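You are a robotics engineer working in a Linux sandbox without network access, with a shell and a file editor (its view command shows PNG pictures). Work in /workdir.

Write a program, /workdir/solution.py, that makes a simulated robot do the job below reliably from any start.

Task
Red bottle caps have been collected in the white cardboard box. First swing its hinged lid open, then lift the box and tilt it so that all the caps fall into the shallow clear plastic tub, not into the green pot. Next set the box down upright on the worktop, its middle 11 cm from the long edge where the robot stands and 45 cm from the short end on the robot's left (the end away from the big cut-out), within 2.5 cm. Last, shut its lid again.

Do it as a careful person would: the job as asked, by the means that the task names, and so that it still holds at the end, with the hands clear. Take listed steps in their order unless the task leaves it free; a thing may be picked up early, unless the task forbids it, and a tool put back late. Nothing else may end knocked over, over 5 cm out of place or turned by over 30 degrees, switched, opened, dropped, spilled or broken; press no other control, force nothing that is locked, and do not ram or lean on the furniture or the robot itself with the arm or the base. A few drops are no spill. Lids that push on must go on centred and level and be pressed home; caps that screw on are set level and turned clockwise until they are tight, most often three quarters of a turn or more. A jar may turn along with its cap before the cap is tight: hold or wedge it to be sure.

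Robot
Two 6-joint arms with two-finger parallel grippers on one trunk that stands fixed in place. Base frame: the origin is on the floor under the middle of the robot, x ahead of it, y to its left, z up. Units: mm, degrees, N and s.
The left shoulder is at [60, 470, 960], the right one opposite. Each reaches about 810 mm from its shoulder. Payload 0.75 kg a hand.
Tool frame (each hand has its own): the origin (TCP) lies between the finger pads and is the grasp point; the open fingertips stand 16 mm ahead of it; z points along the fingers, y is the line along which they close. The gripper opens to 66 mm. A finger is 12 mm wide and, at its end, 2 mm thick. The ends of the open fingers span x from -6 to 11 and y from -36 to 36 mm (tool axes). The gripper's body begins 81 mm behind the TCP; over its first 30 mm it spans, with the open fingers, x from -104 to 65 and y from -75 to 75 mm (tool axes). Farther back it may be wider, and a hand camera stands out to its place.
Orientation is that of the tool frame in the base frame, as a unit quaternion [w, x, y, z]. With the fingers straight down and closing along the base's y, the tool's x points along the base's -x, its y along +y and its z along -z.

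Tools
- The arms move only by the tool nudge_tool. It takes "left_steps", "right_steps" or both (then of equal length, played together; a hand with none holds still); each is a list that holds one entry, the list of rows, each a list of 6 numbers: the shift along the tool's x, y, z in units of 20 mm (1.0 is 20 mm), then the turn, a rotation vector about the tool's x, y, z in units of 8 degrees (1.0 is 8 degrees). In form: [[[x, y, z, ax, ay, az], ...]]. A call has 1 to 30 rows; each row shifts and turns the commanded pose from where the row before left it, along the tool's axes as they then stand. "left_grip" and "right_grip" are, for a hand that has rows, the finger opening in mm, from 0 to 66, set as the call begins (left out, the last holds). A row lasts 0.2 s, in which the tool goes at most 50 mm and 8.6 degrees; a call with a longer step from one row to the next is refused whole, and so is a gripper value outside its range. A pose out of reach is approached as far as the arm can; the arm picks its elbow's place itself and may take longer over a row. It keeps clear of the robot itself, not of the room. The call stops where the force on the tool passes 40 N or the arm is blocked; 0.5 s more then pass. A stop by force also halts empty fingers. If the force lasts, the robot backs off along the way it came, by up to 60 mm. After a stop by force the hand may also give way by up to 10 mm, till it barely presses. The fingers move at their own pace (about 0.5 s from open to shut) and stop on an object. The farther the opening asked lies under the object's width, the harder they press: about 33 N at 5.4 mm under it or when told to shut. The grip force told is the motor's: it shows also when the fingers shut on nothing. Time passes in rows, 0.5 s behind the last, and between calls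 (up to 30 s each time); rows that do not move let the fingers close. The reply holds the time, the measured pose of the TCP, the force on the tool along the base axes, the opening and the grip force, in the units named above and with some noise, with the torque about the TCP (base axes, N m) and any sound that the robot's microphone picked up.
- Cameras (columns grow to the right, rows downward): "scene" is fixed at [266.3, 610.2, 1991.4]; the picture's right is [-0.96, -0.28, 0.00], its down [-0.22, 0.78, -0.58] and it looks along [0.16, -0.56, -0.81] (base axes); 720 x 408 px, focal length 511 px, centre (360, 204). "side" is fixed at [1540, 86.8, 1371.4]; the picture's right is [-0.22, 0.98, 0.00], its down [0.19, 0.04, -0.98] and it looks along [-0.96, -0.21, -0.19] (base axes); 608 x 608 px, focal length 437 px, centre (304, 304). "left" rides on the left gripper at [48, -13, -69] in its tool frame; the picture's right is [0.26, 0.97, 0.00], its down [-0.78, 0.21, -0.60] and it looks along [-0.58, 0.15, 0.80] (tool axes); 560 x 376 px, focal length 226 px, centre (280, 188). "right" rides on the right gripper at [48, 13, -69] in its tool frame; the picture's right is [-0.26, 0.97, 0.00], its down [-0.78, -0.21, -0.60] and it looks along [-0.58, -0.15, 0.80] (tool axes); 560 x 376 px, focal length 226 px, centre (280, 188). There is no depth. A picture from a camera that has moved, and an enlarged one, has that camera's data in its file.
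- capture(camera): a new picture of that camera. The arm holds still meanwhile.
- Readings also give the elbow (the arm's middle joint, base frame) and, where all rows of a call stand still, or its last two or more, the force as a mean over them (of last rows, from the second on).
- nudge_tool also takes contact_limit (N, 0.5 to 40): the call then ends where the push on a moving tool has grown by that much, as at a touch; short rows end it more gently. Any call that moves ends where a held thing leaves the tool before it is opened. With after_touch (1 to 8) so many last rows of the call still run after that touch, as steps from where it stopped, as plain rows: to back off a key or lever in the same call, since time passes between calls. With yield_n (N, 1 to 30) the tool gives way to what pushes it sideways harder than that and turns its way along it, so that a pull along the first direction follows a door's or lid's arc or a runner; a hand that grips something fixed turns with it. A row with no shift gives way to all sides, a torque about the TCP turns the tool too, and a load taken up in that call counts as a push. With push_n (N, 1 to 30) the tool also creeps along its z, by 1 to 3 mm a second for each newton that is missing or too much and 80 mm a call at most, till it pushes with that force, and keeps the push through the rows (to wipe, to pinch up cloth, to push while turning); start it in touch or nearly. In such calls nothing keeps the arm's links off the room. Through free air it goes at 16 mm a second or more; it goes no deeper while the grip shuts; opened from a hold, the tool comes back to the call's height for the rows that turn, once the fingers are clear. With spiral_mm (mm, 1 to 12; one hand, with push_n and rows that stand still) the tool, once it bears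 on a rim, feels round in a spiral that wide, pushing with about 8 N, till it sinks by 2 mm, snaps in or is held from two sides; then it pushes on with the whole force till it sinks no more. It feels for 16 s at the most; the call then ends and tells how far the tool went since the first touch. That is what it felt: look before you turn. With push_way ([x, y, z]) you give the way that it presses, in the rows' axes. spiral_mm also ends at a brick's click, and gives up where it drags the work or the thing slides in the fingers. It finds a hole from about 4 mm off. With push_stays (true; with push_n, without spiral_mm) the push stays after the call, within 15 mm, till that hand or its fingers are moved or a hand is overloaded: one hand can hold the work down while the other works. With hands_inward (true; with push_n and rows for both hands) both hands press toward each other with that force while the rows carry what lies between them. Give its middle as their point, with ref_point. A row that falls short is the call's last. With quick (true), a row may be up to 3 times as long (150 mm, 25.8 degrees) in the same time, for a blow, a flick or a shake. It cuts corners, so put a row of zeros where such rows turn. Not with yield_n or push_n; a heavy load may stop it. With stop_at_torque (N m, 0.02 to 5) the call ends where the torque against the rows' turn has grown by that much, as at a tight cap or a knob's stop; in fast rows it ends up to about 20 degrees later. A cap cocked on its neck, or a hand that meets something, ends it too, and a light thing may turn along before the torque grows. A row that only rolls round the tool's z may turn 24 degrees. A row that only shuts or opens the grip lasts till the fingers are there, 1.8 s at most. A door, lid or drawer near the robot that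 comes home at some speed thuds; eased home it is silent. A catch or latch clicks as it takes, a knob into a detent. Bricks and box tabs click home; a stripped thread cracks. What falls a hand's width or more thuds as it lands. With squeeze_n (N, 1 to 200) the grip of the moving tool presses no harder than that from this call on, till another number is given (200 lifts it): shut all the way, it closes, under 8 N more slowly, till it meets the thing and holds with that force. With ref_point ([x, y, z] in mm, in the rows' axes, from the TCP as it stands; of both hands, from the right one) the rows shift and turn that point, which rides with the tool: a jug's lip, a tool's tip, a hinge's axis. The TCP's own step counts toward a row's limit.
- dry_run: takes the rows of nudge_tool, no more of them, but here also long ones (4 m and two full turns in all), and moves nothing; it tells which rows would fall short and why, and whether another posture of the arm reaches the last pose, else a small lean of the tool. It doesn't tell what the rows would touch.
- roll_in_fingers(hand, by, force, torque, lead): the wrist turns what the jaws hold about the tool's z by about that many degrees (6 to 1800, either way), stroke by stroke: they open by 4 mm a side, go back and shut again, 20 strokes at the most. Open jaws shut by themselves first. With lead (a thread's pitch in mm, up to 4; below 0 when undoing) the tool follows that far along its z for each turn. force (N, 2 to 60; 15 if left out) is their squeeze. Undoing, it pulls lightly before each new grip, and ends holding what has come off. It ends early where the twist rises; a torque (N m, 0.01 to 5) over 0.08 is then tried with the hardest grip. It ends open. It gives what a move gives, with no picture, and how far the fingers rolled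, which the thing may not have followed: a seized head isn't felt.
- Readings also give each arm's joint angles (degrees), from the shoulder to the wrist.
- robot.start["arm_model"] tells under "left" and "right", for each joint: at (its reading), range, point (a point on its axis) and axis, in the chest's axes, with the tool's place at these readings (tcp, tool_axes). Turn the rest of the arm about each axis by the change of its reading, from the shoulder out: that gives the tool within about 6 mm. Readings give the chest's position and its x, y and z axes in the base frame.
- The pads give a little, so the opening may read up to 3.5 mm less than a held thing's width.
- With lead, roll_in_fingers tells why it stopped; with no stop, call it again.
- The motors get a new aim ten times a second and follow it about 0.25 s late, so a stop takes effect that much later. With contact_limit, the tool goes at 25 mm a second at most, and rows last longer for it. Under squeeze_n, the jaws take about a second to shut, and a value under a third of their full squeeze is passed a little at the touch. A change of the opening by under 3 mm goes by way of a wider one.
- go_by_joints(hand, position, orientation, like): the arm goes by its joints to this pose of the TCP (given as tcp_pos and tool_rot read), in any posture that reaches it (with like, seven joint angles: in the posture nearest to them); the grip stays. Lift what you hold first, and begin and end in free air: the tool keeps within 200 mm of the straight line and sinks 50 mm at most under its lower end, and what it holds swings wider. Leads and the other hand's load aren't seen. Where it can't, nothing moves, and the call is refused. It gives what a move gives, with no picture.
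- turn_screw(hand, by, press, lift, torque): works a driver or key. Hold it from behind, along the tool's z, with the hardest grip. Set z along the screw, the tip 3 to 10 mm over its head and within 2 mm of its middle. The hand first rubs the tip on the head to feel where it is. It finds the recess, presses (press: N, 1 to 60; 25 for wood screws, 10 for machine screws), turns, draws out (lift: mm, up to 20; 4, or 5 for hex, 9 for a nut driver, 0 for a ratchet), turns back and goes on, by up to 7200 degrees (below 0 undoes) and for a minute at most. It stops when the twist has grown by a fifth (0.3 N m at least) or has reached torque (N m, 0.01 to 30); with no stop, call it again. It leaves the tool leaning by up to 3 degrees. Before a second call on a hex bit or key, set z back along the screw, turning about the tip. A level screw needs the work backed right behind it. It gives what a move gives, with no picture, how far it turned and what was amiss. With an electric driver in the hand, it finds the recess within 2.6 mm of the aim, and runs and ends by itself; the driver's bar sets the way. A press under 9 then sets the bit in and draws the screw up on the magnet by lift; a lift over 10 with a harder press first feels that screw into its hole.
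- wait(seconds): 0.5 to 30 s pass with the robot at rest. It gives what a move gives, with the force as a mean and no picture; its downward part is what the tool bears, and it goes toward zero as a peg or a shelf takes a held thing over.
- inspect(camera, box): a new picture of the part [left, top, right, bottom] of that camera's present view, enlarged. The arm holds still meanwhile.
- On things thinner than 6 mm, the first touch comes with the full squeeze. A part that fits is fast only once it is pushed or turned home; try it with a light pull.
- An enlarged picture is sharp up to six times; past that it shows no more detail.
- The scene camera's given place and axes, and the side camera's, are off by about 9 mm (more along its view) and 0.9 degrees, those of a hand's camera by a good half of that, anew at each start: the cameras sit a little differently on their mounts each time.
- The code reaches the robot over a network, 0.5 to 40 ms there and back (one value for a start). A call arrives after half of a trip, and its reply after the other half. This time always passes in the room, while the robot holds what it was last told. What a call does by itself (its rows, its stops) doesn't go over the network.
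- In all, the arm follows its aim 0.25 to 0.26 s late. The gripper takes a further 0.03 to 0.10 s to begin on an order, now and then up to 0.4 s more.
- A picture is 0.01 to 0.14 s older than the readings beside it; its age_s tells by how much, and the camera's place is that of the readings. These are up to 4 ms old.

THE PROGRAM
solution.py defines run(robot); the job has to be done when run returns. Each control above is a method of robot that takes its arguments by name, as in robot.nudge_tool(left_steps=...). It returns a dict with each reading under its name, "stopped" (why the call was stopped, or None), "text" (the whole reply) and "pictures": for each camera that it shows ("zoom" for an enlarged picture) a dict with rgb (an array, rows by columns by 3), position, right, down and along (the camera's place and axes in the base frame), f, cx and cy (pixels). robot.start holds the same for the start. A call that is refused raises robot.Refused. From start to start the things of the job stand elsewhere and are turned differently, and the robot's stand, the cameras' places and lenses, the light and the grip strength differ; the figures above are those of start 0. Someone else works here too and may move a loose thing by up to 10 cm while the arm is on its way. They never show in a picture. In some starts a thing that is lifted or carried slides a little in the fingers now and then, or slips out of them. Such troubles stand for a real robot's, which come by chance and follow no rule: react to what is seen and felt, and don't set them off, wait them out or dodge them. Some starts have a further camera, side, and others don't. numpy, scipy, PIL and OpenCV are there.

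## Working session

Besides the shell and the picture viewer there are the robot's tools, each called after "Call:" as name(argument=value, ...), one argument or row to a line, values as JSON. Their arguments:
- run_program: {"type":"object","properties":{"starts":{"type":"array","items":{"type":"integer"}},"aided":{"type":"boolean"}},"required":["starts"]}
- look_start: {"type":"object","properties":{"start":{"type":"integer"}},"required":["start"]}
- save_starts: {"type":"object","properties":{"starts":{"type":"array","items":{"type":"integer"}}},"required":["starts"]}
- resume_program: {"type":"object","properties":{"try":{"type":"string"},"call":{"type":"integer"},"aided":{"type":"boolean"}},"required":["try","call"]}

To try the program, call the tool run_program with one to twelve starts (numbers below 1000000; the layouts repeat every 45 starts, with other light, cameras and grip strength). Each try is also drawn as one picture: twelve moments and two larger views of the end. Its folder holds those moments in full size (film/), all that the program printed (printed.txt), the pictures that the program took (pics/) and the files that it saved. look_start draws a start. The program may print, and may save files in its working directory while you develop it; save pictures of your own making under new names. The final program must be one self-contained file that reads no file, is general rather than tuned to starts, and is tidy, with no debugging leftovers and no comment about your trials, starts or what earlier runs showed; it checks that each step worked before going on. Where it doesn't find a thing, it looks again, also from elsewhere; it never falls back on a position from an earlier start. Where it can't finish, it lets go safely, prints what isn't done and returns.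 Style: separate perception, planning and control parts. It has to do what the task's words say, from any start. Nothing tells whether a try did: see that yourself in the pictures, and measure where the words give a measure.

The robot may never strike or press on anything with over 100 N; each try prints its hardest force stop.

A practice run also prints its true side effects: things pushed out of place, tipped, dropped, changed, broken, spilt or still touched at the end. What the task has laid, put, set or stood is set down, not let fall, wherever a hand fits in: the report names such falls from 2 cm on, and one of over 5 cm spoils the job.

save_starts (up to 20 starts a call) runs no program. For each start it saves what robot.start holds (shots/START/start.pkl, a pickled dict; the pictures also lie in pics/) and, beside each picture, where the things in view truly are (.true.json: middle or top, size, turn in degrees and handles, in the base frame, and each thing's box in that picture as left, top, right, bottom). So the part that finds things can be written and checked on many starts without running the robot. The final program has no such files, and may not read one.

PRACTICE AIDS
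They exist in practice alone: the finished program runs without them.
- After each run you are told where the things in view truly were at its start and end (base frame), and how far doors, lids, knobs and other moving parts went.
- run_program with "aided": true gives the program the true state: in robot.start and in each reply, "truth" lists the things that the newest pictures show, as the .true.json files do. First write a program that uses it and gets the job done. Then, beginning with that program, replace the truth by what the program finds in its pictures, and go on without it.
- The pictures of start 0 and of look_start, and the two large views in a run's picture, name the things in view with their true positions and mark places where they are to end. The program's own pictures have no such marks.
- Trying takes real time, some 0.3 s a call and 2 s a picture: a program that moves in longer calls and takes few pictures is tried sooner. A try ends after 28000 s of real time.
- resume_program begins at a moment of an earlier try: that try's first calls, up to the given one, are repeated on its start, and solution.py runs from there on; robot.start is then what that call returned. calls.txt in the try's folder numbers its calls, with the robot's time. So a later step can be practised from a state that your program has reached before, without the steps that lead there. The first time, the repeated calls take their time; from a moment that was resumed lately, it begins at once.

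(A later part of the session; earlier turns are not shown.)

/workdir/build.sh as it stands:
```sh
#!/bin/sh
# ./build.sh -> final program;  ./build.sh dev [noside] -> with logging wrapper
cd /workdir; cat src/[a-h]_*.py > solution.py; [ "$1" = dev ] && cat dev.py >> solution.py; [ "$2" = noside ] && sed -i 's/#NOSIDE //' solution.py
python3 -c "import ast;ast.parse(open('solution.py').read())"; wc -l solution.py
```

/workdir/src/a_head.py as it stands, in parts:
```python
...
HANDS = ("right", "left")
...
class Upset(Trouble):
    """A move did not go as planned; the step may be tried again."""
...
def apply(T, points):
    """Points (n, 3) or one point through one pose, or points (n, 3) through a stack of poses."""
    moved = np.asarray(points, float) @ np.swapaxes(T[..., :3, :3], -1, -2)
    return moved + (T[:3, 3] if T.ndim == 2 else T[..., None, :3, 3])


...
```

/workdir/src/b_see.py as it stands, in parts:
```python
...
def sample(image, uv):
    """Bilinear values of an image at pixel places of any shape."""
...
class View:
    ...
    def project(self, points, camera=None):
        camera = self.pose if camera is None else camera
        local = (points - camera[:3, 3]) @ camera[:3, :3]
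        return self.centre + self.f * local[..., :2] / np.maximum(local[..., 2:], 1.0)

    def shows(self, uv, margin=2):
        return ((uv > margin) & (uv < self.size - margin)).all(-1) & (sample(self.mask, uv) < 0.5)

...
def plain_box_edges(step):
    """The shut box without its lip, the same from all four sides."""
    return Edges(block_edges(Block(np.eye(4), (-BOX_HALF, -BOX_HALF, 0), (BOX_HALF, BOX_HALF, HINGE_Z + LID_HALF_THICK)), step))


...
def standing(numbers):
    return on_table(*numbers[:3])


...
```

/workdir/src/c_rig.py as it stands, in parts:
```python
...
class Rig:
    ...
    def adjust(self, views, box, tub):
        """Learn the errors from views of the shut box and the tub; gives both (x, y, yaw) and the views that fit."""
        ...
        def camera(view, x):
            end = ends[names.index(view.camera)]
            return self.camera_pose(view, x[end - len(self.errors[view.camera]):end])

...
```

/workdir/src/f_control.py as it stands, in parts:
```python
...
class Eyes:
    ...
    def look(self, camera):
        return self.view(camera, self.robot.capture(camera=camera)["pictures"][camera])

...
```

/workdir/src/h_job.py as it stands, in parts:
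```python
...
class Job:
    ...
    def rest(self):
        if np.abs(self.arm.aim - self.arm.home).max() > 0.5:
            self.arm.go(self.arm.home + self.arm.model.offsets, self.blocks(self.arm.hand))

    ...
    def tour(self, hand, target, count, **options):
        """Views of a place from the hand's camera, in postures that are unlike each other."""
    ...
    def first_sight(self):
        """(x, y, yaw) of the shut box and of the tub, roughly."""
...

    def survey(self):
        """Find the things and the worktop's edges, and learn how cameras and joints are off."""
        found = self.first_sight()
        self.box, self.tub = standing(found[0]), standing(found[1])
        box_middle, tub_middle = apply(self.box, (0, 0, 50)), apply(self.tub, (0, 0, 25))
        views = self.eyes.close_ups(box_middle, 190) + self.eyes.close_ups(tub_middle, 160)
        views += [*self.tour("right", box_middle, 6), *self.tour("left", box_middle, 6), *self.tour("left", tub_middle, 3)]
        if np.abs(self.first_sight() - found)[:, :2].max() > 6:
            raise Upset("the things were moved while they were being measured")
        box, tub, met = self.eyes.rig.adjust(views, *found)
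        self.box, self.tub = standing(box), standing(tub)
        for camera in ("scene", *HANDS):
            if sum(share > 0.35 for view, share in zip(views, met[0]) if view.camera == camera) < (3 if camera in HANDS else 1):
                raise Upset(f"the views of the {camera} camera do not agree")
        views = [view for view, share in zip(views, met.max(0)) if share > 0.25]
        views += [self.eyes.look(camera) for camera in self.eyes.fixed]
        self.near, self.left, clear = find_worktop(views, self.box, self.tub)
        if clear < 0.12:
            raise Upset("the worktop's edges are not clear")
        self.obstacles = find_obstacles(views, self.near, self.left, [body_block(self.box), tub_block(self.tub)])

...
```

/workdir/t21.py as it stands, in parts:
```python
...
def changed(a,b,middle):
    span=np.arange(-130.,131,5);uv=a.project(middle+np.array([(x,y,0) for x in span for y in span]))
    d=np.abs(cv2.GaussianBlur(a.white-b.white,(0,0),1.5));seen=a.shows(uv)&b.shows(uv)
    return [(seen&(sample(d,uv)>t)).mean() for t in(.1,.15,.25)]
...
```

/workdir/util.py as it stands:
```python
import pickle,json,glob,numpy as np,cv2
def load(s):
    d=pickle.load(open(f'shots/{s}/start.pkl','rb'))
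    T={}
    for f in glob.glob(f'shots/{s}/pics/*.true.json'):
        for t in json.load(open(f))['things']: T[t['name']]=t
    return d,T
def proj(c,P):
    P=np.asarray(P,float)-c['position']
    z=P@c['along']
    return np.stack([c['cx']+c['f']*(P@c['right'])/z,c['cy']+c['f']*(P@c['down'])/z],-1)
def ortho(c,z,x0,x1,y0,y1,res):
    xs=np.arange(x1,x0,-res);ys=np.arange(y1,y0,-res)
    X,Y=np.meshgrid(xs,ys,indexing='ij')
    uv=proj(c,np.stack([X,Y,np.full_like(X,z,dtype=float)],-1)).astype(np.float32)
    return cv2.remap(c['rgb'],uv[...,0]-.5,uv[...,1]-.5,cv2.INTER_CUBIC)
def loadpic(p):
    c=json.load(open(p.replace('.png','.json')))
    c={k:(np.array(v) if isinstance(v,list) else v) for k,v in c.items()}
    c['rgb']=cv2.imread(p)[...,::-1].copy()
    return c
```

```bash
cd /workdir && cat src/c_rig.py t21.py; sed -n 95,133p src/f_control.py
```

```text
# ---------------------------------------------------------------- perception: how cameras and joints are off

HAND_SPREAD = (5.0, 5.0, 5.0, 0.5, 0.5, 0.5, 2.5, 0.7, 0.7, 4.0, 4.0, 4.0)
FIXED_SPREAD = (10.0, 10.0, 18.0, 1.0, 1.0, 1.0)


def catch_box(view, box):
    """The frame in which a picture from a poorly known camera shows the shut box, and how well it fits."""
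    span, rolls = (15, (-9, -4.5, 0, 4.5, 9)) if view.camera in HANDS else (3, (0,))
    sideways = np.linspace(-span, span, 21)
    sight = pose(axes_from(apply(box, (0, 0, 50)) - view.pose[:3, 3], view.pose[:3, 1]), view.pose[:3, 3])
    turns = np.array(list(itertools.product(sideways, sideways, rolls)))
    frames = sight @ pose(rotation(turns)) @ inverse(sight) @ box
    score, fine, found = edge_support(view, plain_box_edges(20.0), frames, 3.0), plain_box_edges(6.0), []
    for _ in range(4):
        best = score.argmax()
        score[np.linalg.norm(turns[:, :2] - turns[best, :2], axis=1) < span / 6] = 0
        sights = [(view, fine, lambda n: frames[best] @ displaced(n))]
        numbers, met = fit_edges(sights, np.zeros(6), (15, 15, 15, 5, 5, 5), (14, 9, 5, 3))
        found.append((frames[best] @ displaced(numbers), met[0]))
    return max(found, key=lambda f: f[1])


class Rig:
    """The errors of each camera's mount, and for a hand's camera also those of its arm's joint readings."""

    def __init__(self, models, cameras):
        self.models = models
        self.spread = {name: np.array(HAND_SPREAD if name in HANDS else FIXED_SPREAD) for name in cameras}
        self.errors = {name: 0 * spread for name, spread in self.spread.items()}

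    def camera_pose(self, view, errors):
        if view.camera not in HANDS:
            return view.given @ displaced(errors)
        true, read = self.models[view.camera].tcp([view.read_angles[view.camera] + errors[6:], view.read_angles[view.camera]])
        return true @ inverse(read) @ view.given @ displaced(errors)

    def correct(self, view):
        """Give a view its camera's true pose and mask the arms in it."""
        view.pose, view.mask = self.camera_pose(view, self.errors[view.camera]), 0 * view.mask
        for hand, model in self.models.items():
            q, gap = view.read_angles[hand] + model.offsets, view.gaps[hand]
            if hand == view.camera:
                for side in (-1, 1):
                    corners = finger_corners(gap, side)[:, None] + 4 * np.concatenate([np.eye(3), -np.eye(3)])
                    view.hide_hull(apply(model.tcp(q), corners.reshape(-1, 3)))
            else:
                centres, radii = model.balls(q, gap)
                view.hide_balls(centres, radii + 10)
        return view

    def adjust(self, views, box, tub):
        """Learn the errors from views of the shut box and the tub; gives both (x, y, yaw) and the views that fit."""
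        names, ends = list(self.errors), 6 + np.cumsum([len(e) for e in self.errors.values()])
        expected = np.concatenate([box, tub, *(0 * e for e in self.errors.values())])
        spread = np.concatenate([[60, 60, 8] * 2, *self.spread.values()])
        corners = np.array(list(itertools.product((-BOX_HALF, BOX_HALF), (-BOX_HALF, BOX_HALF), (0, BOX_HEIGHT))))

        def camera(view, x):
            end = ends[names.index(view.camera)]
            return self.camera_pose(view, x[end - len(self.errors[view.camera]):end])

        def placer(view, first):
            return lambda x: view.pose @ inverse(camera(view, x)) @ standing(x[first:])

        def adopt(x):
            self.errors = dict(zip(names, np.split(x[6:], ends[:-1] - 6)))
            for hand, model in self.models.items():
                model.offsets = self.errors[hand][6:]
            for view in views:
                self.correct(view)

        caught = []
        for view in views:
            if view.shows(view.project(apply(standing(box), corners))).sum() > (3 if view.camera in HANDS else 5):
                frame, met = catch_box(view, standing(box))
                if met > 0.2:
                    caught.append((view, view.project(apply(frame, corners)), view.pixels_per_mm(frame[:3, 3])))

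        def corner_misses(x):
            points = apply(standing(x), corners)
            misses = [(view.project(points, camera(view, x)) - uv).ravel() / (2 * scale) for view, uv, scale in caught]
            return np.concatenate([m / (1 + (m ** 2).mean() / 4) ** 0.35 for m in misses] + [(x - expected) / spread])

        x = least_squares(corner_misses, expected, x_scale=spread, max_nfev=25).x
        adopt(x)
        x[3:6] = locate_tub(views, x[3:6] + np.append(x[:2] - box[:2], 0), 40)[0]
        sights = [(view, plain_box_edges(6.0), placer(view, 0)) for view in views]
        sights += [(view, tub_edges(8.0), placer(view, 3)) for view in views]
        x, _ = fit_edges(sights, expected, spread, (6, 4), x)
        adopt(x)
        x[:3] = hinge_side(views, x[:3])
        expected[2] = x[2]
        sights[:len(views)] = [(view, box_edges(0.0), placer(view, 0)) for view in views]
        x, met = fit_edges(sights, expected, spread, (3, 2), x)
        adopt(x)
        return x[:3], x[3:6], met.reshape(2, -1)


def hinge_side(views, box):
    """The box's (x, y, yaw) with the quarter turn for which the lid's lip fits best."""
    sights = [(view, box_edges(0.0), standing) for view in views]
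    fits = [fit_edges(sights, box + (0, 0, 90 * quarter), (1, 1, 0.5), (3,)) for quarter in range(4)]
    return max(fits, key=lambda fit: fit[1].mean())[0]


# ---------------------------------------------------------------- perception: following the box and the tub

Sighting = collections.namedtuple("Sighting", "frame lid lead evidence met")


def numbers_of(frame):
    return np.array([*frame[:2, 3], heading(frame)])


def locate(views, edges, coarse, near, within, yaws):
    """(x, y, yaw) of a thing that stands within so far of a place, and the share of its edges met in each view."""
    step = max(6.0, within / 28)
    steps = step * np.arange(-(within // step), within // step + 1)
    shifts = np.array([t for t in itertools.product(steps, steps) if np.hypot(*t) <= within + 3])
    tries = np.array([near + np.column_stack([shifts, np.full(len(shifts), yaw)]) for yaw in yaws])
    score = np.concatenate([evidence(views, coarse, on_table(*group.T), step / 3) for group in tries])
    tries, found = tries.reshape(-1, 3), []
    for _ in range(3):
        best = tries[score.argmax()]
        score[np.linalg.norm(tries - best, axis=1) < 14] = -np.inf
        found.append(fit_edges([(view, edges, standing) for view in views], best, (10, 10, 6), (8, 5, 3)))
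    return max(found, key=lambda f: evidence(views, edges, standing(f[0])[None], 0.8)[0])


def locate_tub(views, near, within, yaws=(-8, 0, 8)):
    return locate(views, tub_edges(6.0), tub_edges(22.0), near, within, yaws)


def lid_support(views, box, angles, soft):
    return np.array([evidence(views, box_edges(angle), box[None], soft)[0] for angle in angles])


def sighting(views, place, numbers, spread, lid):
    """The box and its lid, fitted in turn from a near guess. lead is how far the pictures favour that angle over others."""
    def fit(start, reaches):
        return fit_edges([(view, box_edges(lid), place) for view in views], numbers, spread, reaches, start)

    angles = np.arange(0, LID_OPEN + 1, 2)
    support = lid_support(views, place(numbers), angles, 1.5)
    best = np.argmax(support + 15 * np.exp(-((angles - lid) / 12) ** 2))
    lid, lead = angles[best], support[best] - support[np.abs(angles - angles[best]) > 12].max()
    fitted, _ = fit(numbers, (6, 4))
    angles = np.clip(lid + np.array([0, -1, 1, -2, 2, -3, 3]), 0, LID_OPEN)
    lid = angles[lid_support(views, place(fitted), angles, 0.8).argmax()]
    fitted, met = fit(fitted, (3, 2))
    return Sighting(place(fitted), lid, lead, lid_support(views, place(fitted), [lid], 0.8)[0], met)


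def locate_box(views, near, lids, within, yaws):
    """The standing box within so far of a frame, its lid thought to be near one of these angles."""
    found = [locate(views, box_edges(lid), box_edges(lid, 16.0), numbers_of(near), within, yaws)[0] for lid in lids]
    sightings = [sighting(views, standing, numbers, (8, 8, 5), lid) for numbers, lid in zip(found, lids)]
    return max(sightings, key=lambda s: s.evidence)


def locate_held_box(views, expected, grip, lid):
    """The box in the hand, which may have slid along the pinched wall or turned in it."""
    steps = np.arange(-18.0, 19.0, 4.5)
    tries = np.array([(x, 0, z, 0, a, 0) for x in steps for z in steps for a in np.arange(-21.0, 22.0, 3.0)])

    def place(numbers):
        return expected @ grip @ displaced(numbers) @ inverse(grip)

    frames = expected @ grip @ pose(rotation(tries[:, 3:]), tries[:, :3]) @ inverse(grip)
    score = evidence(views, box_edges(lid, 16.0), frames, 2.0)
    spread, found = (10, 3, 10, 2, 8, 2), []
    for start in (np.zeros(6), tries[score.argmax()]):
        numbers, _ = fit_edges([(view, box_edges(lid), place) for view in views], start, spread, (8, 5))
        found.append(sighting(views, place, numbers, spread, lid))
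    return found[1] if found[1].evidence > found[0].evidence + 8 else found[0]


def hide_box(view, box, lid):
    for block in (body_block(box), lid_block(box, lid)):
        view.hide_hull(apply(block.frame, list(itertools.product(*zip(block.low - 6, block.high + 6)))))


def reds(rgb):
    red, green, blue = np.moveaxis(rgb.astype(np.float32), -1, 0)
    return (red > 45) & (green < 0.55 * red) & (blue < 0.6 * red) & (green - blue < 0.2 * red)


def red_inside(view, box, lid):
    """The red area (mm^2) seen through the box's opening, and which points over its floor are in sight."""
    rim = apply(box, [(x, y, BOX_HEIGHT) for x, y in np.array([(1, 1), (1, -1), (-1, -1), (-1, 1)]) * (BOX_HALF - WALL)])
    opening = np.zeros(view.mask.shape, np.uint8)
    cv2.fillConvexPoly(opening, np.clip(view.project(rim), -9000, 9000).astype(np.int32), 1)
    red = cv2.morphologyEx((reds(view.rgb) & (opening > 0)).astype(np.uint8), cv2.MORPH_OPEN, np.ones((2, 2), np.uint8))
    seen = floor_in_sight(view.pose[:3, 3], box, lid) & view.shows(view.project(apply(box, FLOOR)))
    return red.sum() / view.pixels_per_mm(box[:3, 3]) ** 2, seen


def red_around(view, tub, near, left):
    """The red areas (mm^2) in the tub and on the worktop around it."""
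    x, y = np.meshgrid(np.arange(-200.0, 200.0, 2.0), np.arange(-200.0, 200.0, 2.0))
    points = tub[:3, 3] + np.stack([x, y, np.full(x.shape, 14.0)], -1)
    colour, seen = from_above(view, points, [])
    red = cv2.morphologyEx((reds(colour) & seen).astype(np.uint8), cv2.MORPH_OPEN, np.ones((4, 4), np.uint8)) > 0
    inside = tub_block(tub).distance(points) < 4
    return 4.0 * (red & inside).sum(), 4.0 * (red & ~inside & (points[..., 0] > near) & (points[..., 1] < left)).sum()


def floor_in_sight(eye, box, lid):
    return ~np.any([part.hides(eye, apply(box, FLOOR)) for part in wall_blocks(box) + [lid_block(box, lid)]], axis=0)


# ---------------------------------------------------------------- perception: the worktop and what else is on it

def from_above(view, points, blocks):
    """The picture's colours at these points, and where it really shows them."""
    uv = view.project(points)
    seen = view.shows(uv, 3) & ((points - view.pose[:3, 3]) @ view.pose[:3, 2] > 50)
    for block in blocks:
        seen &= ~block.hides(view.pose[:3, 3], points, shrink=-6.0)
    return sample(view.rgb, uv).astype(np.float32), seen


def edge_profile(views, axis, places, stretch, blocks):
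    """For each place along a base axis: how clearly the views agree on a straight edge there, at the worktop's height."""
    points = np.full((len(places), len(stretch), 3), TABLE_Z)
    points[..., axis], points[..., 1 - axis] = places[:, None], stretch
    outward, evidence, looks = np.sign(places[-1] - places[0]), np.zeros(len(places)), np.zeros(len(places))
    for view in views:
        colour, seen = from_above(view, points, blocks)
        colour = np.log(colour + 20)
        tint = colour - colour.mean(-1, keepdims=True)
        soft = cv2.blur(cv2.GaussianBlur(colour + 2 * tint, (0, 0), 1.5), (25, 1))
        step = np.linalg.norm(np.roll(soft, 2, 0) - np.roll(soft, -2, 0), axis=-1)
        seen = cv2.erode(seen.astype(np.uint8), np.ones((11, 25), np.uint8))
        weight = np.where(outward * (places - view.pose[axis, 3]) > 0, 1.0, 0.5)
        evidence += weight * (np.tanh(step / 0.25) * seen).sum(1)
        looks += weight * seen.sum(1)
    profile = evidence / (looks + 0.5 * len(stretch))
    profile[:3] = profile[-3:] = profile[3]
    return profile


def find_edge(views, axis, start, end, stretch, blocks):
    """The first straight edge of the worktop on the way from start to end along a base axis, and how much it stands out."""
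    places = np.arange(start, end, 1.5 * np.sign(end - start))
    profile = edge_profile(views, axis, places, np.arange(*stretch, 2.0), blocks)
    rise = profile - cv2.morphologyEx(profile[:, None], cv2.MORPH_OPEN, np.ones((13, 1), np.uint8))[:, 0]
    first = np.flatnonzero(rise > 0.6 * rise.max())[0]
    peak = first + int(profile[first:first + 6].argmax())
    return places[peak], rise[peak]


def find_worktop(views, box, tub):
    """x of the worktop's near edge, y of its left end, and how clear the fainter of the two is."""
    blocks, (x, y) = [body_block(box), tub_block(tub)], tub[:2, 3]
    near, clear = find_edge(views, 0, min(x, box[0, 3]), 150.0, (min(y, box[1, 3]) - 250, y + 50), blocks)
    left, clear_too = find_edge(views, 1, max(y, box[1, 3]), 750.0, (near + 10, near + 420), blocks)
    return near, left, min(clear, clear_too)


def vivid(rgb):
    """Where the colour is green or strong, unlike the worktop's."""
    red, green, blue = np.moveaxis(rgb + 8, -1, 0)
    return (green > 1.22 * red) & (green > 1.08 * blue) | (np.ptp(rgb, axis=-1) > 0.5 * (rgb.max(-1) + 25))


def find_things(views, test, xs, ys, height, blocks):
    """Blocks round what passes a test of colour, at this height over the worktop, in most views that show it."""
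    points = np.stack([*np.meshgrid(xs, ys, indexing="ij"), np.full((len(xs), len(ys)), TABLE_Z + height / 2)], -1)
    votes, looks = np.zeros((2, len(xs), len(ys)))
    for view in views:
        colour, seen = from_above(view, points, blocks)
        votes += seen * cv2.morphologyEx(test(colour).astype(np.uint8), cv2.MORPH_CLOSE, np.ones((9, 9), np.uint8))
        looks += seen
    stats = cv2.connectedComponentsWithStats((votes > 0.6 * looks).astype(np.uint8))[2]
    return [Block(np.eye(4), (xs[i] - 5, ys[j] - 5, TABLE_Z), (xs[i + rows - 1] + 5, ys[j + columns - 1] + 5, TABLE_Z + height))
            for j, i, columns, rows, area in stats[1:] if area > 40]


def find_obstacles(views, near, left, blocks):
    return find_things(views, vivid, np.arange(near + 10, 900.0, 6.0), np.arange(-750.0, left - 10, 6.0), 72.0, blocks)
from ds import *
def changed(a,b,middle):
    span=np.arange(-130.,131,5);uv=a.project(middle+np.array([(x,y,0) for x in span for y in span]))
    d=np.abs(cv2.GaussianBlur(a.white-b.white,(0,0),1.5));seen=a.shows(uv)&b.shows(uv)
    return [(seen&(sample(d,uv)>t)).mean() for t in(.1,.15,.25)]
R=[];Q=[]
for d in sorted(glob.glob('runs/02[03458]_*')):
    if not os.path.exists(d+'/state.pkl'): continue
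    s=int(d.split('start')[1]);st=pickle.load(open(d+'/state.pkl','rb'));start,T=load(s%45)
    fs=sorted(glob.glob(d+'/pics/*_scene.png'));first={c:loadpic(f'{d}/pics/000_{c}.png') for c in st['errors']}
    M={h:ArmModel(h,dict(start,pictures=first)) for h in HANDS};rig=Rig(M,st['errors'])
    a,b=(rig.correct(View(loadpic(f),'scene',{h:HOME for h in HANDS},{h:66. for h in HANDS})) for f in(fs[1],fs[-1]))
    c=View(loadpic(fs[0]),'scene')
    for n in('white hinge box','plastic drip tub'):
        m=np.array([*T[n]['centre'][:2],960.]);R.append(changed(a,b,m))
        c=View(loadpic(fs[1]),'scene');c.white=np.roll(c.white,int(round(20*c.pixels_per_mm(m))),1);Q.append(changed(a,c,m))
print(len(R),'still: top',(100*np.sort(R,0)[-4:].T).round(1),'\npicture shifted 20mm: least',(100*np.sort(Q,0)[:3].T).round(1))
            raise NoWay(f"the {self.hand} arm has no free way")
        self.follow(path, mm=34, degrees=7.5, **options)

    def rise(self, height):
        """Lift the hand straight up, or else from the shoulder."""
        path = self.model.joints(shifted(self.tcp, np.outer((0.5, 1), height * UP)))
        self.follow(path if self.model.path_ease(path) > -SLACK else self.angles - (0, height / 8, 0, 0, 0, 0), mm=15, free=False)

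    def set_gap(self, gap):
        still = [[[0.0] * 6] * 3]
        self.take(self.robot.nudge_tool(**{self.hand + "_steps": still, self.hand + "_grip": gap}))


class Eyes:
    """Takes pictures and hands them on as corrected views."""

    def __init__(self, robot, arms):
        self.robot, self.arms = robot, arms
        self.rig = Rig({hand: arm.model for hand, arm in arms.items()}, robot.start["pictures"])
        self.fixed = {name: self.view(name, picture) for name, picture in robot.start["pictures"].items() if name not in HANDS}

    def view(self, camera, picture):
        angles, gaps = ({hand: getattr(arm, name) for hand, arm in self.arms.items()} for name in ("read_angles", "gap"))
        return self.rig.correct(View(picture, camera, angles, gaps))

    def look(self, camera):
        return self.view(camera, self.robot.capture(camera=camera)["pictures"][camera])

    def close_ups(self, point, radius):
        """Enlarged views of a place from the fixed cameras that have it in their picture."""
        views = []
        for camera, whole in self.fixed.items():
            middle, half = self.rig.correct(whole).project(point), radius * whole.pixels_per_mm(point)
            if camera == "scene" or ((middle > 0) & (middle < whole.size)).all():
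                middle = np.clip(middle, 0, whole.size)
                part = np.concatenate([np.maximum(middle - half, 0), np.minimum(middle + half, whole.size)])
                reply = self.robot.inspect(camera=camera, box=part.astype(int).tolist())
                views.append(self.view(camera, reply["pictures"]["zoom"]))
        return views
```

```bash
cd /workdir && cp -r src src_v1 && python3 - <<'EOF'
import re
p='src/h_job.py';s=open(p).read()
old=s[s.index('    def survey(self):'):s.index('        box, tub, met = self.eyes.rig.adjust(views, *found)')]
new='''    def measuring_views(self):
        """Views of the shut box and the tub from every camera; the fixed ones look again when the arms hide less."""
        box_middle, tub_middle = apply(self.box, (0, 0, 50)), apply(self.tub, (0, 0, 25))
        outline = apply(self.box, plain_box_edges(20.0).points)
        views = self.eyes.close_ups(box_middle, 190) + self.eyes.close_ups(tub_middle, 160)
        most_seen = self.eyes.in_sight(outline)
        for hand, target, count in (("right", box_middle, 6), ("left", box_middle, 6), ("left", tub_middle, 3)):
            for view in self.tour(hand, target, count):
                views.append(view)
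                if self.eyes.in_sight(outline) > most_seen + 0.1:
                    most_seen = self.eyes.in_sight(outline)
                    views += self.eyes.close_ups(box_middle, 190)
        return views

    def survey(self):
        """Find the things and the worktop's edges, and learn how cameras and joints are off."""
        found = self.first_sight()
        self.box, self.tub = standing(found[0]), standing(found[1])
        self.rest()
        before = self.eyes.look("scene")
        views = self.measuring_views()
        self.rest()
        after = self.eyes.look("scene")
        if max(changed(before, after, apply(thing, (0, 0, 40))) for thing in (self.box, self.tub)) > 0.04:
            raise Upset("the things were moved while they were being measured")
'''
s=s.replace(old,new)
open(p,'w').write(s)

p='src/f_control.py';s=open(p).read()
s=s.replace('''    def close_ups(self, point, radius):''','''    def in_sight(self, points):
        """The share of these points that no arm now hides from the scene camera."""
        view = self.view("scene", self.robot.start["pictures"]["scene"])
        return view.shows(view.project(points)).mean()

    def close_ups(self, point, radius):''')
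open(p,'w').write(s)

p='src/c_rig.py';s=open(p).read()
s=s.replace('.sum() > (3 if view.camera in HANDS else 5):','.sum() > 3:')
s=s.replace('''def hide_box(view, box, lid):''','''def changed(before, after, middle):
    """The share of the ground round a place that looks different in two views from the same fixed camera."""
    span = np.arange(-130.0, 131.0, 5.0)
    uv = before.project(middle + np.array([(x, y, 0) for x in span for y in span]))
    difference = np.abs(cv2.GaussianBlur(before.white - after.white, (0, 0), 1.5))
    return (before.shows(uv) & after.shows(uv) & (sample(difference, uv) > 0.1)).mean()


def hide_box(view, box, lid):''')
open(p,'w').write(s)
EOF
cat dev.py; ./build.sh dev
```

```text
# ---- development wrapper (not part of the final program)
import sys, time, pickle, traceback
np.set_printoptions(suppress=True,linewidth=250,precision=1)
_run=run
class Spy:
    def __init__(s,r): s.__dict__.update(r=r,T={},n=0,t=0)
    def __getattr__(s,k):
        a=getattr(s.r,k)
        if k in('start','Refused'): return a
        def f(**kw):
            x=a(**kw);s.n+=1;s.t=x.get('time',s.t)
            t=x.get('truth')
            if t: s.T.update({y['name']:y for y in (t['things'] if isinstance(t,dict) else t)})
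            snd=[l for l in x.get('text','').split('\n') if any(w in l.lower() for w in('sound','thud','click','heard'))]
            if x.get('stopped') or snd: print('      !!',s.n,k,x.get('stopped'),snd)
            return x
        return f
def run(robot):
    out=sys.stdout;sys.stdout=open('log.txt','w',1);R=Spy(robot);depth=[0];S=[];jobs=[]
    def tr():
        b=R.T.get('white hinge box');u=R.T.get('plastic drip tub')
        return '' if not b else f"TRUE {b['centre']} yaw {(b['yaw']-90+180)%360-180:.0f} tilt {b.get('tilt')} lid {R.T.get('white hinge box lid',{}).get('now')} tub {u and u['centre'][:2]}"
    def wrap(name):
        f=getattr(Job,name)
        def g(self,*a,**k):
            jobs[:]=[self];quiet=name.startswith(('find','look'));t0=time.process_time()
            if not quiet: print('  '*depth[0]+f'> {name} call {R.n} t {R.t}',*[ (x.model.hand,round(float(x.cost),2),*((x.end,) if name=='swing' else (x.pour,numbers_of(x.ends[0]),x.grip.hold[:3,3],(100*x.grip.hold[:3,2]).round()))) for x in a[:1] if hasattr(x,'model') and x.model])
            depth[0]+=1
            try: r=f(self,*a,**k)
            except Exception as e:
                print('  '*depth[0]+f'X {name}: {type(e).__name__} {str(e)[:110]}');isinstance(e,Trouble) or traceback.print_exc(file=sys.stdout);raise
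            finally: depth[0]-=1
            if name=='find_box': print('  '*depth[0]+f'box {numbers_of(self.box)} lid {self.lid} moved {r:.1f} off {self.box[:2,3]-self.aim} | {tr()} [{R.n}] {time.process_time()-t0:.0f}s')
            if name=='find_tub': print('  '*depth[0]+f'tub {numbers_of(self.tub)} moved {r:.1f} | {tr()} [{R.n}]')
            if name=='find_held_box': print('  '*depth[0]+f'held {apply(r,(0,0,49))} yaw {heading(r):.0f} tilt {np.degrees(np.arccos(min(1,r[2,2]))):.1f} lid {self.lid} slide {(inverse(self.carrying.grip.hold)@self.hold)[:3,3]} {rotation_vector((inverse(self.carrying.grip.hold)@self.hold)[:3,:3])} gap {self.arm.gap} | {tr()} [{R.n}]')
            if name=='survey': print(f'  box {numbers_of(self.box)} tub {numbers_of(self.tub)} near {self.near:.1f} left {self.left:.1f} | {tr()}\n  ',{k:v for k,v in self.eyes.rig.errors.items()},len(self.obstacles))
            if name in('caps_left','first_sight','shove','bring_over_tub'): print('  '*depth[0]+f'= {r}'.replace('\n',''))
            return r
        setattr(Job,name,g)
    for n in 'survey first_sight open_lid shut_lid swing pick_up tip_out set_down release caps_left finish place_box recover look_over find_box find_tub find_held_box shove check_caps let_go bring_over_tub level'.split():
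        if hasattr(Job,n): wrap(n)
    def spy(name):
        f=globals()[name]
        def g(*a,**k):
            r=f(*a,**k)
            if depth[0] and not (name=='locate_tub' and len(a)<4):
                print('  '*depth[0]+'  .',name,*((r.met*100).round(),'ev %.0f lead %.0f'%(r.evidence,r.lead)) if hasattr(r,'met') else ((r[0],(r[1]*100).round()) if name=='locate_tub' else (round(r[0]),np.sum(r[1]))))
            return r
        globals()[name]=g
    for n in('locate_box','locate_held_box','locate_tub','red_inside','red_around'): spy(n)
    #NOSIDE robot.start['pictures'].pop('side',None)
    try: _run(R)
    except Exception: traceback.print_exc(file=sys.stdout)
    print('END calls',R.n,'t',R.t,'cpu',round(time.process_time()),[(k,v['centre']) for k,v in R.T.items() if 'cap' in k])
    if jobs: j=jobs[0];pickle.dump(dict(errors=j.eyes.rig.errors,near=j.near,left=j.left,box=j.box,tub=j.tub),open('state.pkl','wb'))
    sys.stdout.close();sys.stdout=out;L=open('log.txt').read().strip().split('\n');print(L[-2][:300])
1962 solution.py
```

Call:
run_program(
  starts=[1297,82,127,172],
  aided=true,
)

```text
start 1297: the program ran to its end; ended at 196 s after 147 calls; force stops 0; side effects: none; picture: runs/029_start1297/film.png
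truly, at the start (base frame, mm): white hinge box lid middle [417.0, -158.0, 1020.0], turned to -0.0 degrees (shut 0.0, open 150.0); white hinge box middle [420.0, -158.0, 969.0], turned -90.0 degrees; plastic drip tub middle [455.0, 112.0, 945.0], turned 75.0 degrees; near worktop back strip top [393.0, -305.0, 920.0], turned 90.0 degrees; empty parts tub middle [500.0, -478.0, 955.0], turned 90.0 degrees
truly, at the end (base frame, mm): white hinge box lid middle [355.0, -147.0, 1020.0], turned to -0.0 degrees (shut 0.0, open 150.0); white hinge box middle [358.0, -147.0, 969.0], turned -90.0 degrees; plastic drip tub middle [455.0, 110.0, 945.0], turned 76.0 degrees; brush wash bottle cap middle [422.0, 108.0, 932.0], turned 141.0 degrees; near worktop back strip top [393.0, -305.0, 920.0], turned 90.0 degrees; empty parts tub middle [500.0, -478.0, 955.0], turned 90.0 degrees
truly, parts that move: white hinge box lid turns from 0 (shut) to 150 (open) degrees: -0 at the start, -0 to 136.7 on the way, -0 at the end; pull-out oak board slides from 0 (shut) to 300 (open) mm: 0 at the start, 0 to 0 on the way, 0 at the end
Done: the caps are in the tub, and the box stands shut at its place.

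start 82: the program ran to its end; ended at 180 s after 146 calls; force stops 0; side effects: none; picture: runs/029_start82/film.png
truly, at the start (base frame, mm): white hinge box lid middle [417.0, -158.0, 1020.0], turned to -0.0 degrees (shut 0.0, open 150.0); white hinge box middle [420.0, -158.0, 969.0], turned -90.0 degrees; plastic drip tub middle [455.0, 112.0, 945.0], turned 75.0 degrees; near worktop back strip top [393.0, -305.0, 920.0], turned 90.0 degrees; empty parts tub middle [500.0, -478.0, 955.0], turned 90.0 degrees
truly, at the end (base frame, mm): white hinge box lid middle [351.0, -148.0, 1020.0], turned to -0.0 degrees (shut 0.0, open 150.0); white hinge box middle [354.0, -148.0, 969.0], turned -91.0 degrees; plastic drip tub middle [459.0, 109.0, 945.0], turned 77.0 degrees; brush wash bottle cap middle [412.0, 67.0, 941.0], turned -128.0 degrees; brush wash bottle cap middle [486.0, 77.0, 932.0], turned 27.0 degrees; near worktop back strip top [393.0, -305.0, 920.0], turned 90.0 degrees; empty parts tub middle [500.0, -478.0, 955.0], turned 90.0 degrees
truly, parts that move: white hinge box lid turns from 0 (shut) to 150 (open) degrees: -0 at the start, -0 to 138.5 on the way, -0 at the end; pull-out oak board slides from 0 (shut) to 300 (open) mm: 0 at the start, 0 to 0 on the way, 0 at the end
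Done: the caps are in the tub, and the box stands shut at its place.

start 127: the program ran to its end; ended at 179 s after 138 calls; force stops 0; side effects: none; picture: runs/029_start127/film.png
truly, at the start (base frame, mm): white hinge box lid middle [417.0, -158.0, 1020.0], turned to -0.0 degrees (shut 0.0, open 150.0); white hinge box middle [420.0, -158.0, 969.0], turned -90.0 degrees; plastic drip tub middle [455.0, 112.0, 945.0], turned 75.0 degrees; near worktop back strip top [393.0, -305.0, 920.0], turned 90.0 degrees; empty parts tub middle [500.0, -478.0, 955.0], turned 90.0 degrees
truly, at the end (base frame, mm): white hinge box lid middle [355.0, -149.0, 1020.0], turned to -0.0 degrees (shut 0.0, open 150.0); white hinge box middle [358.0, -149.0, 969.0], turned -90.0 degrees; plastic drip tub middle [457.0, 111.0, 945.0], turned 77.0 degrees; brush wash bottle cap middle [464.0, 110.0, 940.0], turned 59.0 degrees; brush wash bottle cap middle [470.0, 84.0, 940.0], turned -111.0 degrees; near worktop back strip top [393.0, -305.0, 920.0], turned 90.0 degrees; empty parts tub middle [500.0, -478.0, 955.0], turned 90.0 degrees
truly, parts that move: white hinge box lid turns from 0 (shut) to 150 (open) degrees: -0 at the start, -0 to 137.9 on the way, -0 at the end; pull-out oak board slides from 0 (shut) to 300 (open) mm: 0 at the start, 0 to 0 on the way, 0 at the end
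Done: the caps are in the tub, and the box stands shut at its place.

start 172: the program ran to its end; ended at 254 s after 202 calls; force stops 0; side effects: none; picture: runs/029_start172/film.png
truly, at the start (base frame, mm): white hinge box lid middle [417.0, -158.0, 1020.0], turned to -0.0 degrees (shut 0.0, open 150.0); white hinge box middle [420.0, -158.0, 969.0], turned -90.0 degrees; plastic drip tub middle [455.0, 112.0, 945.0], turned 75.0 degrees; near worktop back strip top [393.0, -305.0, 920.0], turned 90.0 degrees; empty parts tub middle [500.0, -478.0, 955.0], turned 90.0 degrees
truly, at the end (base frame, mm): white hinge box lid middle [355.0, -145.0, 1020.0], turned to -0.0 degrees (shut 0.0, open 150.0); white hinge box middle [355.0, -148.0, 969.0], turned 179.0 degrees; plastic drip tub middle [455.0, 112.0, 945.0], turned 75.0 degrees; brush wash bottle cap middle [413.0, 88.0, 940.0], turned -25.0 degrees; brush wash bottle cap middle [459.0, 55.0, 932.0], turned -112.0 degrees; near worktop back strip top [393.0, -305.0, 920.0], turned 90.0 degrees; empty parts tub middle [500.0, -478.0, 955.0], turned 90.0 degrees
truly, parts that move: white hinge box lid turns from 0 (shut) to 150 (open) degrees: -0 at the start, -0 to 147.8 on the way, -0 at the end; pull-out oak board slides from 0 (shut) to 300 (open) mm: 0 at the start, 0 to 0 on the way, 0 at the end
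Done: the caps are in the tub, and the box stands shut at its place.
```

```bash
cd /workdir && python3 score.py 029; for s in 1297 82 127 172; do echo == $s; grep -n -E "survey|first_sight|X " runs/029_start$s/log.txt | head; done; cat runs/029_start172/log.txt | cut -c1-220 | head -90
```

```text
82 (37) ysPTs mark 14 words 22 moved tub slide 5/5 side  Done: th t 178.6 cpu 31
127 (37) ysPTs mark 18 words 18 moved tub 10.0 slide 9/1 side  Done: th t 177.3 cpu 30
172 (37) ysPTssPs mark 15 words 21 moved 60.7 tub slide 5/2 side  Done: th t 252.4 cpu 48
1297 (37) ysPTs mark 18 words 18 moved tub slide 5/1 side  Done: th t 194.5 cpu 33
== 1297
1:> survey call 0 t 0
2:  > first_sight call 0 t 0
== 82
1:> survey call 0 t 0
2:  > first_sight call 0 t 0
== 127
1:> survey call 0 t 0
2:  > first_sight call 0 t 0
== 172
1:> survey call 0 t 0
2:  > first_sight call 0 t 0
> survey call 0 t 0
  > first_sight call 0 t 0
  = [[ 417.3 -170.7    0.8] [ 449.8  100.7   76.4]]
  box [ 429.3 -155.9 -179.1] tub [459.6 116.   76.4] near 271.8 left 302.0 | TRUE [420.0, -158.0, 969.0] yaw -180 tilt 0 lid -0.0 tub [455.0, 112.0]
   {'scene': array([ 16.6,  13.9, -14.4,   0.2,  -0.3,  -0.2]), 'right': array([-2.9,  6.9, -5.1,  0.4, -0.2, -0.2, -1.1,  0.2, -0.7,  3. , -2.1, -1.7]), 'left': array([ 2.9, -3.3, -4.3,  0.2,  0.3,  0.2,  2. , -0.1, -0.
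> open_lid call 45 t 70.0
  > swing call 45 t 70.0 ('right', 0.1, 142)
        . locate_box [63. 50.  8.] ev 215 lead 137
    box [ 429.3 -156.  -179. ] lid 0.0 moved 0.3 off [66. -8.] | TRUE [420.0, -158.0, 969.0] yaw -180 tilt 0 lid -0.0 tub [455.0, 112.0] [52] 1s
          . locate_box [38. 47. 13.] ev 183 lead 64
      box [ 434.3 -155.9 -178.8] lid 137.0 moved 5.3 off [71.1 -8. ] | TRUE [425.0, -158.0, 969.0] yaw -180 tilt 0 lid 137.1 tub [455.0, 112.0] [62] 3s
> open_lid call 62 t 95.8
    . locate_tub [460.  116.1  76.5] [45.  0.]
tub [459.6 116.   76.4] moved 0.0 | TRUE [425.0, -158.0, 969.0] yaw -180 tilt 0 lid 137.1 tub [455.0, 112.0] [64]
> pick_up call 64 t 95.8 ('right', 1.2, array([ 45., 280.,  45.]), array([ 363.3, -148. , -180. ]), array([ 30., -74.,  76.]), array([-17.,   0., -98.]))
      . locate_box [28. 30. 30.] ev 215 lead 75
  box [ 435.5 -157.3 -178.8] lid 138.0 moved 1.8 off [72.2 -9.3] | TRUE [425.0, -158.0, 969.0] yaw -180 tilt 0 lid 137.1 tub [455.0, 112.0] [70] 1s
      . locate_held_box [45. 41.] ev 160 lead 70
  held [ 435.  -155.8 1012.4] yaw -179 tilt 0.4 lid 138.0 slide [-0.4 -0.7  0.2] [ 0.6 -0.4 -0. ] gap 1.9 | TRUE [425.0, -158.0, 1013.0] yaw -179 tilt 0 lid 137.4 tub [455.0, 112.0] [77]
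> tip_out call 77 t 113.7
      . locate_tub [460.  116.1  76.5] [45.  0.]
  tub [459.6 116.   76.4] moved 0.0 | TRUE [425.0, -158.0, 1013.0] yaw -179 tilt 0 lid 137.4 tub [455.0, 112.0] [79]
  > bring_over_tub call 79 t 113.7
  = [ 45. 280.  45.]
      . locate_held_box [69. 19.] ev 56 lead 43
  held [ 441.5  206.9 1100.8] yaw -158 tilt 76.4 lid 138.0 slide [-1.  -4.8 -1.5] [ 0.8  0.1 -1.7] gap 1.9 | TRUE [437.0, 202.0, 1099.0] yaw -96 tilt 75 lid 137.5 tub [455.0, 112.0] [84]
      . locate_tub [461.1 115.8  76.7] [45.  0.]
  tub [459.6 116.   76.4] moved 0.0 | TRUE [437.0, 202.0, 1099.0] yaw -96 tilt 75 lid 137.5 tub [455.0, 112.0] [86]
      . locate_held_box [64. 24.] ev 128 lead 81
  held [ 453.3  151.5 1127.9] yaw 177 tilt 103.3 lid 138.0 slide [-1.4 -3.8 -1.3] [ 0.3 -0.3 -2.2] gap 1.9 | TRUE [448.0, 147.0, 1126.0] yaw -69 tilt 103 lid 137.4 tub [455.0, 112.0] [89]
      . locate_tub [461.2 117.2  77.3] [43.  0.]
  tub [459.6 116.   76.4] moved 0.0 | TRUE [448.0, 147.0, 1127.0] yaw -69 tilt 103 lid 137.4 tub [455.0, 112.0] [91]
      !! 92 nudge_tool None ['heard: thud, thud']
> set_down call 94 t 133.6
      . locate_held_box [72. 16.] ev 65 lead 50
  held [ 443.9  205.5 1097.5] yaw -158 tilt 76.4 lid 138.0 slide [-1.1 -5.2 -2.6] [ 0.7  1.1 -2.3] gap 1.9 | TRUE [440.0, 200.0, 1096.0] yaw -96 tilt 75 lid 136.0 tub [455.0, 112.0] [96]
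      . locate_held_box [38. 34.] ev 162 lead 61
  held [ 364.  -151.3 1016.6] yaw -178 tilt 1.3 lid 138.0 slide [-1.4 -0.5  0.3] [ 0.3  0.2 -0.1] gap 1.9 | TRUE [355.0, -152.0, 1016.0] yaw -178 tilt 1 lid 136.1 tub [455.0, 112.0] [101]
      . locate_held_box [39. 37.] ev 164 lead 61
  held [ 363.  -147.6  978.9] yaw -180 tilt 0.1 lid 138.0 slide [-1.9 -0.5  0.7] [ 0.2 -0.   0.1] gap 1.9 | TRUE [354.0, -149.0, 978.0] yaw 179 tilt 0 lid 136.2 tub [455.0, 112.0] [105]
  > release call 106 t 144.5
          . locate_box [33. 35. 27.] ev 200 lead 68
      box [ 362.1 -148.7  179.8] lid 138.0 moved 1.8 off [-1.2 -0.7] | TRUE [353.0, -149.0, 969.0] yaw 179 tilt 0 lid 136.4 tub [455.0, 112.0] [111] 1s
> caps_left call 111 t 147.3
    . red_inside 0 12
    . red_inside 0 4
    . red_inside 0 24
= False
> place_box call 115 t 150.3
> finish call 115 t 150.3
  > shut_lid call 115 t 150.3
    > swing call 115 t 150.3 ('right', 0.13, 0)
          . locate_box [37. 40. 12.] ev 197 lead 70
      box [ 361.9 -148.3  179.9] lid 138.0 moved 0.5 off [-1.4 -0.4] | TRUE [353.0, -149.0, 969.0] yaw 179 tilt 0 lid 136.4 tub [455.0, 112.0] [122] 1s
      !! 128 nudge_tool None ['heard: thud']
            . locate_box [60. 52.  4.] ev 239 lead 152
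            . locate_box [61. 53.  4.] ev 236 lead 157
        box [ 386.8 -201.9 -179.3] lid 0.0 moved 60.7 off [ 23.5 -53.9] | TRUE [377.0, -203.0, 969.0] yaw -180 tilt 0 lid -0.0 tub [455.0, 112.0] [135] 5s
      . locate_box [60. 50.] ev 231 lead 143
  box [ 386.8 -201.9 -179.2] lid 0.0 moved 0.0 off [ 23.5 -54. ] | TRUE [377.0, -203.0, 969.0] yaw -180 tilt 0 lid -0.0 tub [455.0, 112.0] [138] 1s
  > place_box call 138 t 179.6
    > open_lid call 138 t 179.6
      > swing call 138 t 179.6 ('right', 0.13, 142)
            . locate_box [58. 50. 23.] ev 229 lead 143
        box [ 386.9 -201.9 -179.2] lid 0.0 moved 0.2 off [ 23.6 -54. ] | TRUE [377.0, -203.0, 969.0] yaw -180 tilt 0 lid -0.0 tub [455.0, 112.0] [145] 1s
              . locate_box [36. 43. 23.] ev 191 lead 67
          box [ 391.7 -201.3 -179.4] lid 138.0 moved 5.2 off [ 28.4 -53.3] | TRUE [382.0, -202.0, 969.0] yaw -180 tilt 0 lid 138.2 tub [455.0, 112.0] [152] 2s
        . locate_tub [459.9 115.6  76.4] [45.  0.]
    tub [459.6 116.   76.4] moved 0.0 | TRUE [382.0, -202.0, 969.0] yaw -180 tilt 0 lid 138.2 tub [455.0, 112.0] [154]
    > pick_up call 154 t 197.9 ('right', 0.24, None, array([ 363.3, -148. ,   90. ]), array([ 74., -15.,  76.]), array([  0., -34., -94.]))
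          . locate_box [31. 44. 11.] ev 204 lead 57
      box [ 392.2 -201.6  180. ] lid 139.0 moved 1.7 off [ 28.9 -53.7] | TRUE [382.0, -202.0, 969.0] yaw -180 tilt 0 lid 138.2 tub [455.0, 112.0] [159] 1s
          . locate_held_box [40. 36.] ev 163 lead 51
      held [ 390.6 -204.5 1013.6] yaw 180 tilt 0.6 lid 140.0 slide [-0.2 -1.6  1.9] [ 0.3  0.  -0.2] gap 1.9 | TRUE [380.0, -205.0, 1014.0] yaw 179 tilt 1 lid 138.9 tub [455.0, 112.0] [164]
    > set_down call 164 t 213.4
          . locate_held_box [37. 38.] ev 170 lead 74
      held [ 390.9 -204.2 1015. ] yaw 180 tilt 0.6 lid 140.0 slide [ 0.6 -1.3  3.1] [ 0.3  0.1 -0.2] gap 1.9 | TRUE [381.0, -205.0, 1015.0] yaw 179 tilt 1 lid 138.9 tub [455.0, 112.0] [166]
          . locate_held_box [54. 45.] ev 196 lead 81
      held [ 360.9 -148.7 1011.2] yaw 90 tilt 0.7 lid 140.0 slide [-1.9 -0.6  3. ] [ 0.9 -0.7 -0. ] gap 1.9 | TRUE [352.0, -150.0, 1012.0] yaw 89 tilt 0 lid 139.3 tub [455.0, 112.0] [172]
          . locate_held_box [54. 39.] ev 182 lead 77
      held [ 361.9 -148.1  979.7] yaw 90 tilt 0.3 lid 140.0 slide [-2.4 -0.7  3.6] [ 0.9 -0.7 -0. ] gap 1.9 | TRUE [353.0, -149.0, 979.0] yaw 89 tilt 0 lid 139.4 tub [455.0, 112.0] [175]
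      > release call 176 t 224.2
              . locate_box [50. 44.  8.] ev 199 lead 59
          box [ 363.5 -147.1   90.1] lid 149.0 moved 1.1 off [0.2 0.9] | TRUE [355.0, -148.0, 969.0] yaw 89 tilt 0 lid 147.8 tub [455.0, 112.0] [181] 1s
  > shut_lid call 181 t 227.0
    > swing call 181 t 227.0 ('right', 0.09, 0)
          . locate_box [49. 50. 16.] ev 255 lead 116
      box [ 363.6 -146.8   90.3] lid 149.0 moved 0.7 off [0.3 1.2] | TRUE [355.0, -148.0, 969.0] yaw 89 tilt 0 lid 147.8 tub [455.0, 112.0] [186] 1s
      !! 191 nudge_tool None ['heard: thud']
            . locate_box [53. 47. 26.] ev 227 lead 126
```

```bash
cd /workdir && ./build.sh && cp solution.py final_v2.py && python3 -m pyflakes solution.py 2>/dev/null; grep -n -i -E "truth|open\(|pickle|debug|start [0-9]|trial" solution.py; awk 'length>135' solution.py | wc -l; cat chk.py
```

```text
1904 solution.py
0
import numpy as np
def chk(rows):
    for s,strip,box,tub,yaw,caps in rows:
        p=np.subtract(box,strip);a=np.radians(yaw);R=np.array([[np.cos(a),np.sin(a)],[-np.sin(a),np.cos(a)]])
        print(s,'from edge',p[0]+127,'from end',604-p[1],'| off words %.0f, off mark %.0f'%(np.hypot(p[0]+17,p[1]-154),np.hypot(p[0]+53,p[1]-155)),'caps in tub',[bool((np.abs(R@np.subtract(c,tub))<(75,55)).all()) for c in caps])
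```

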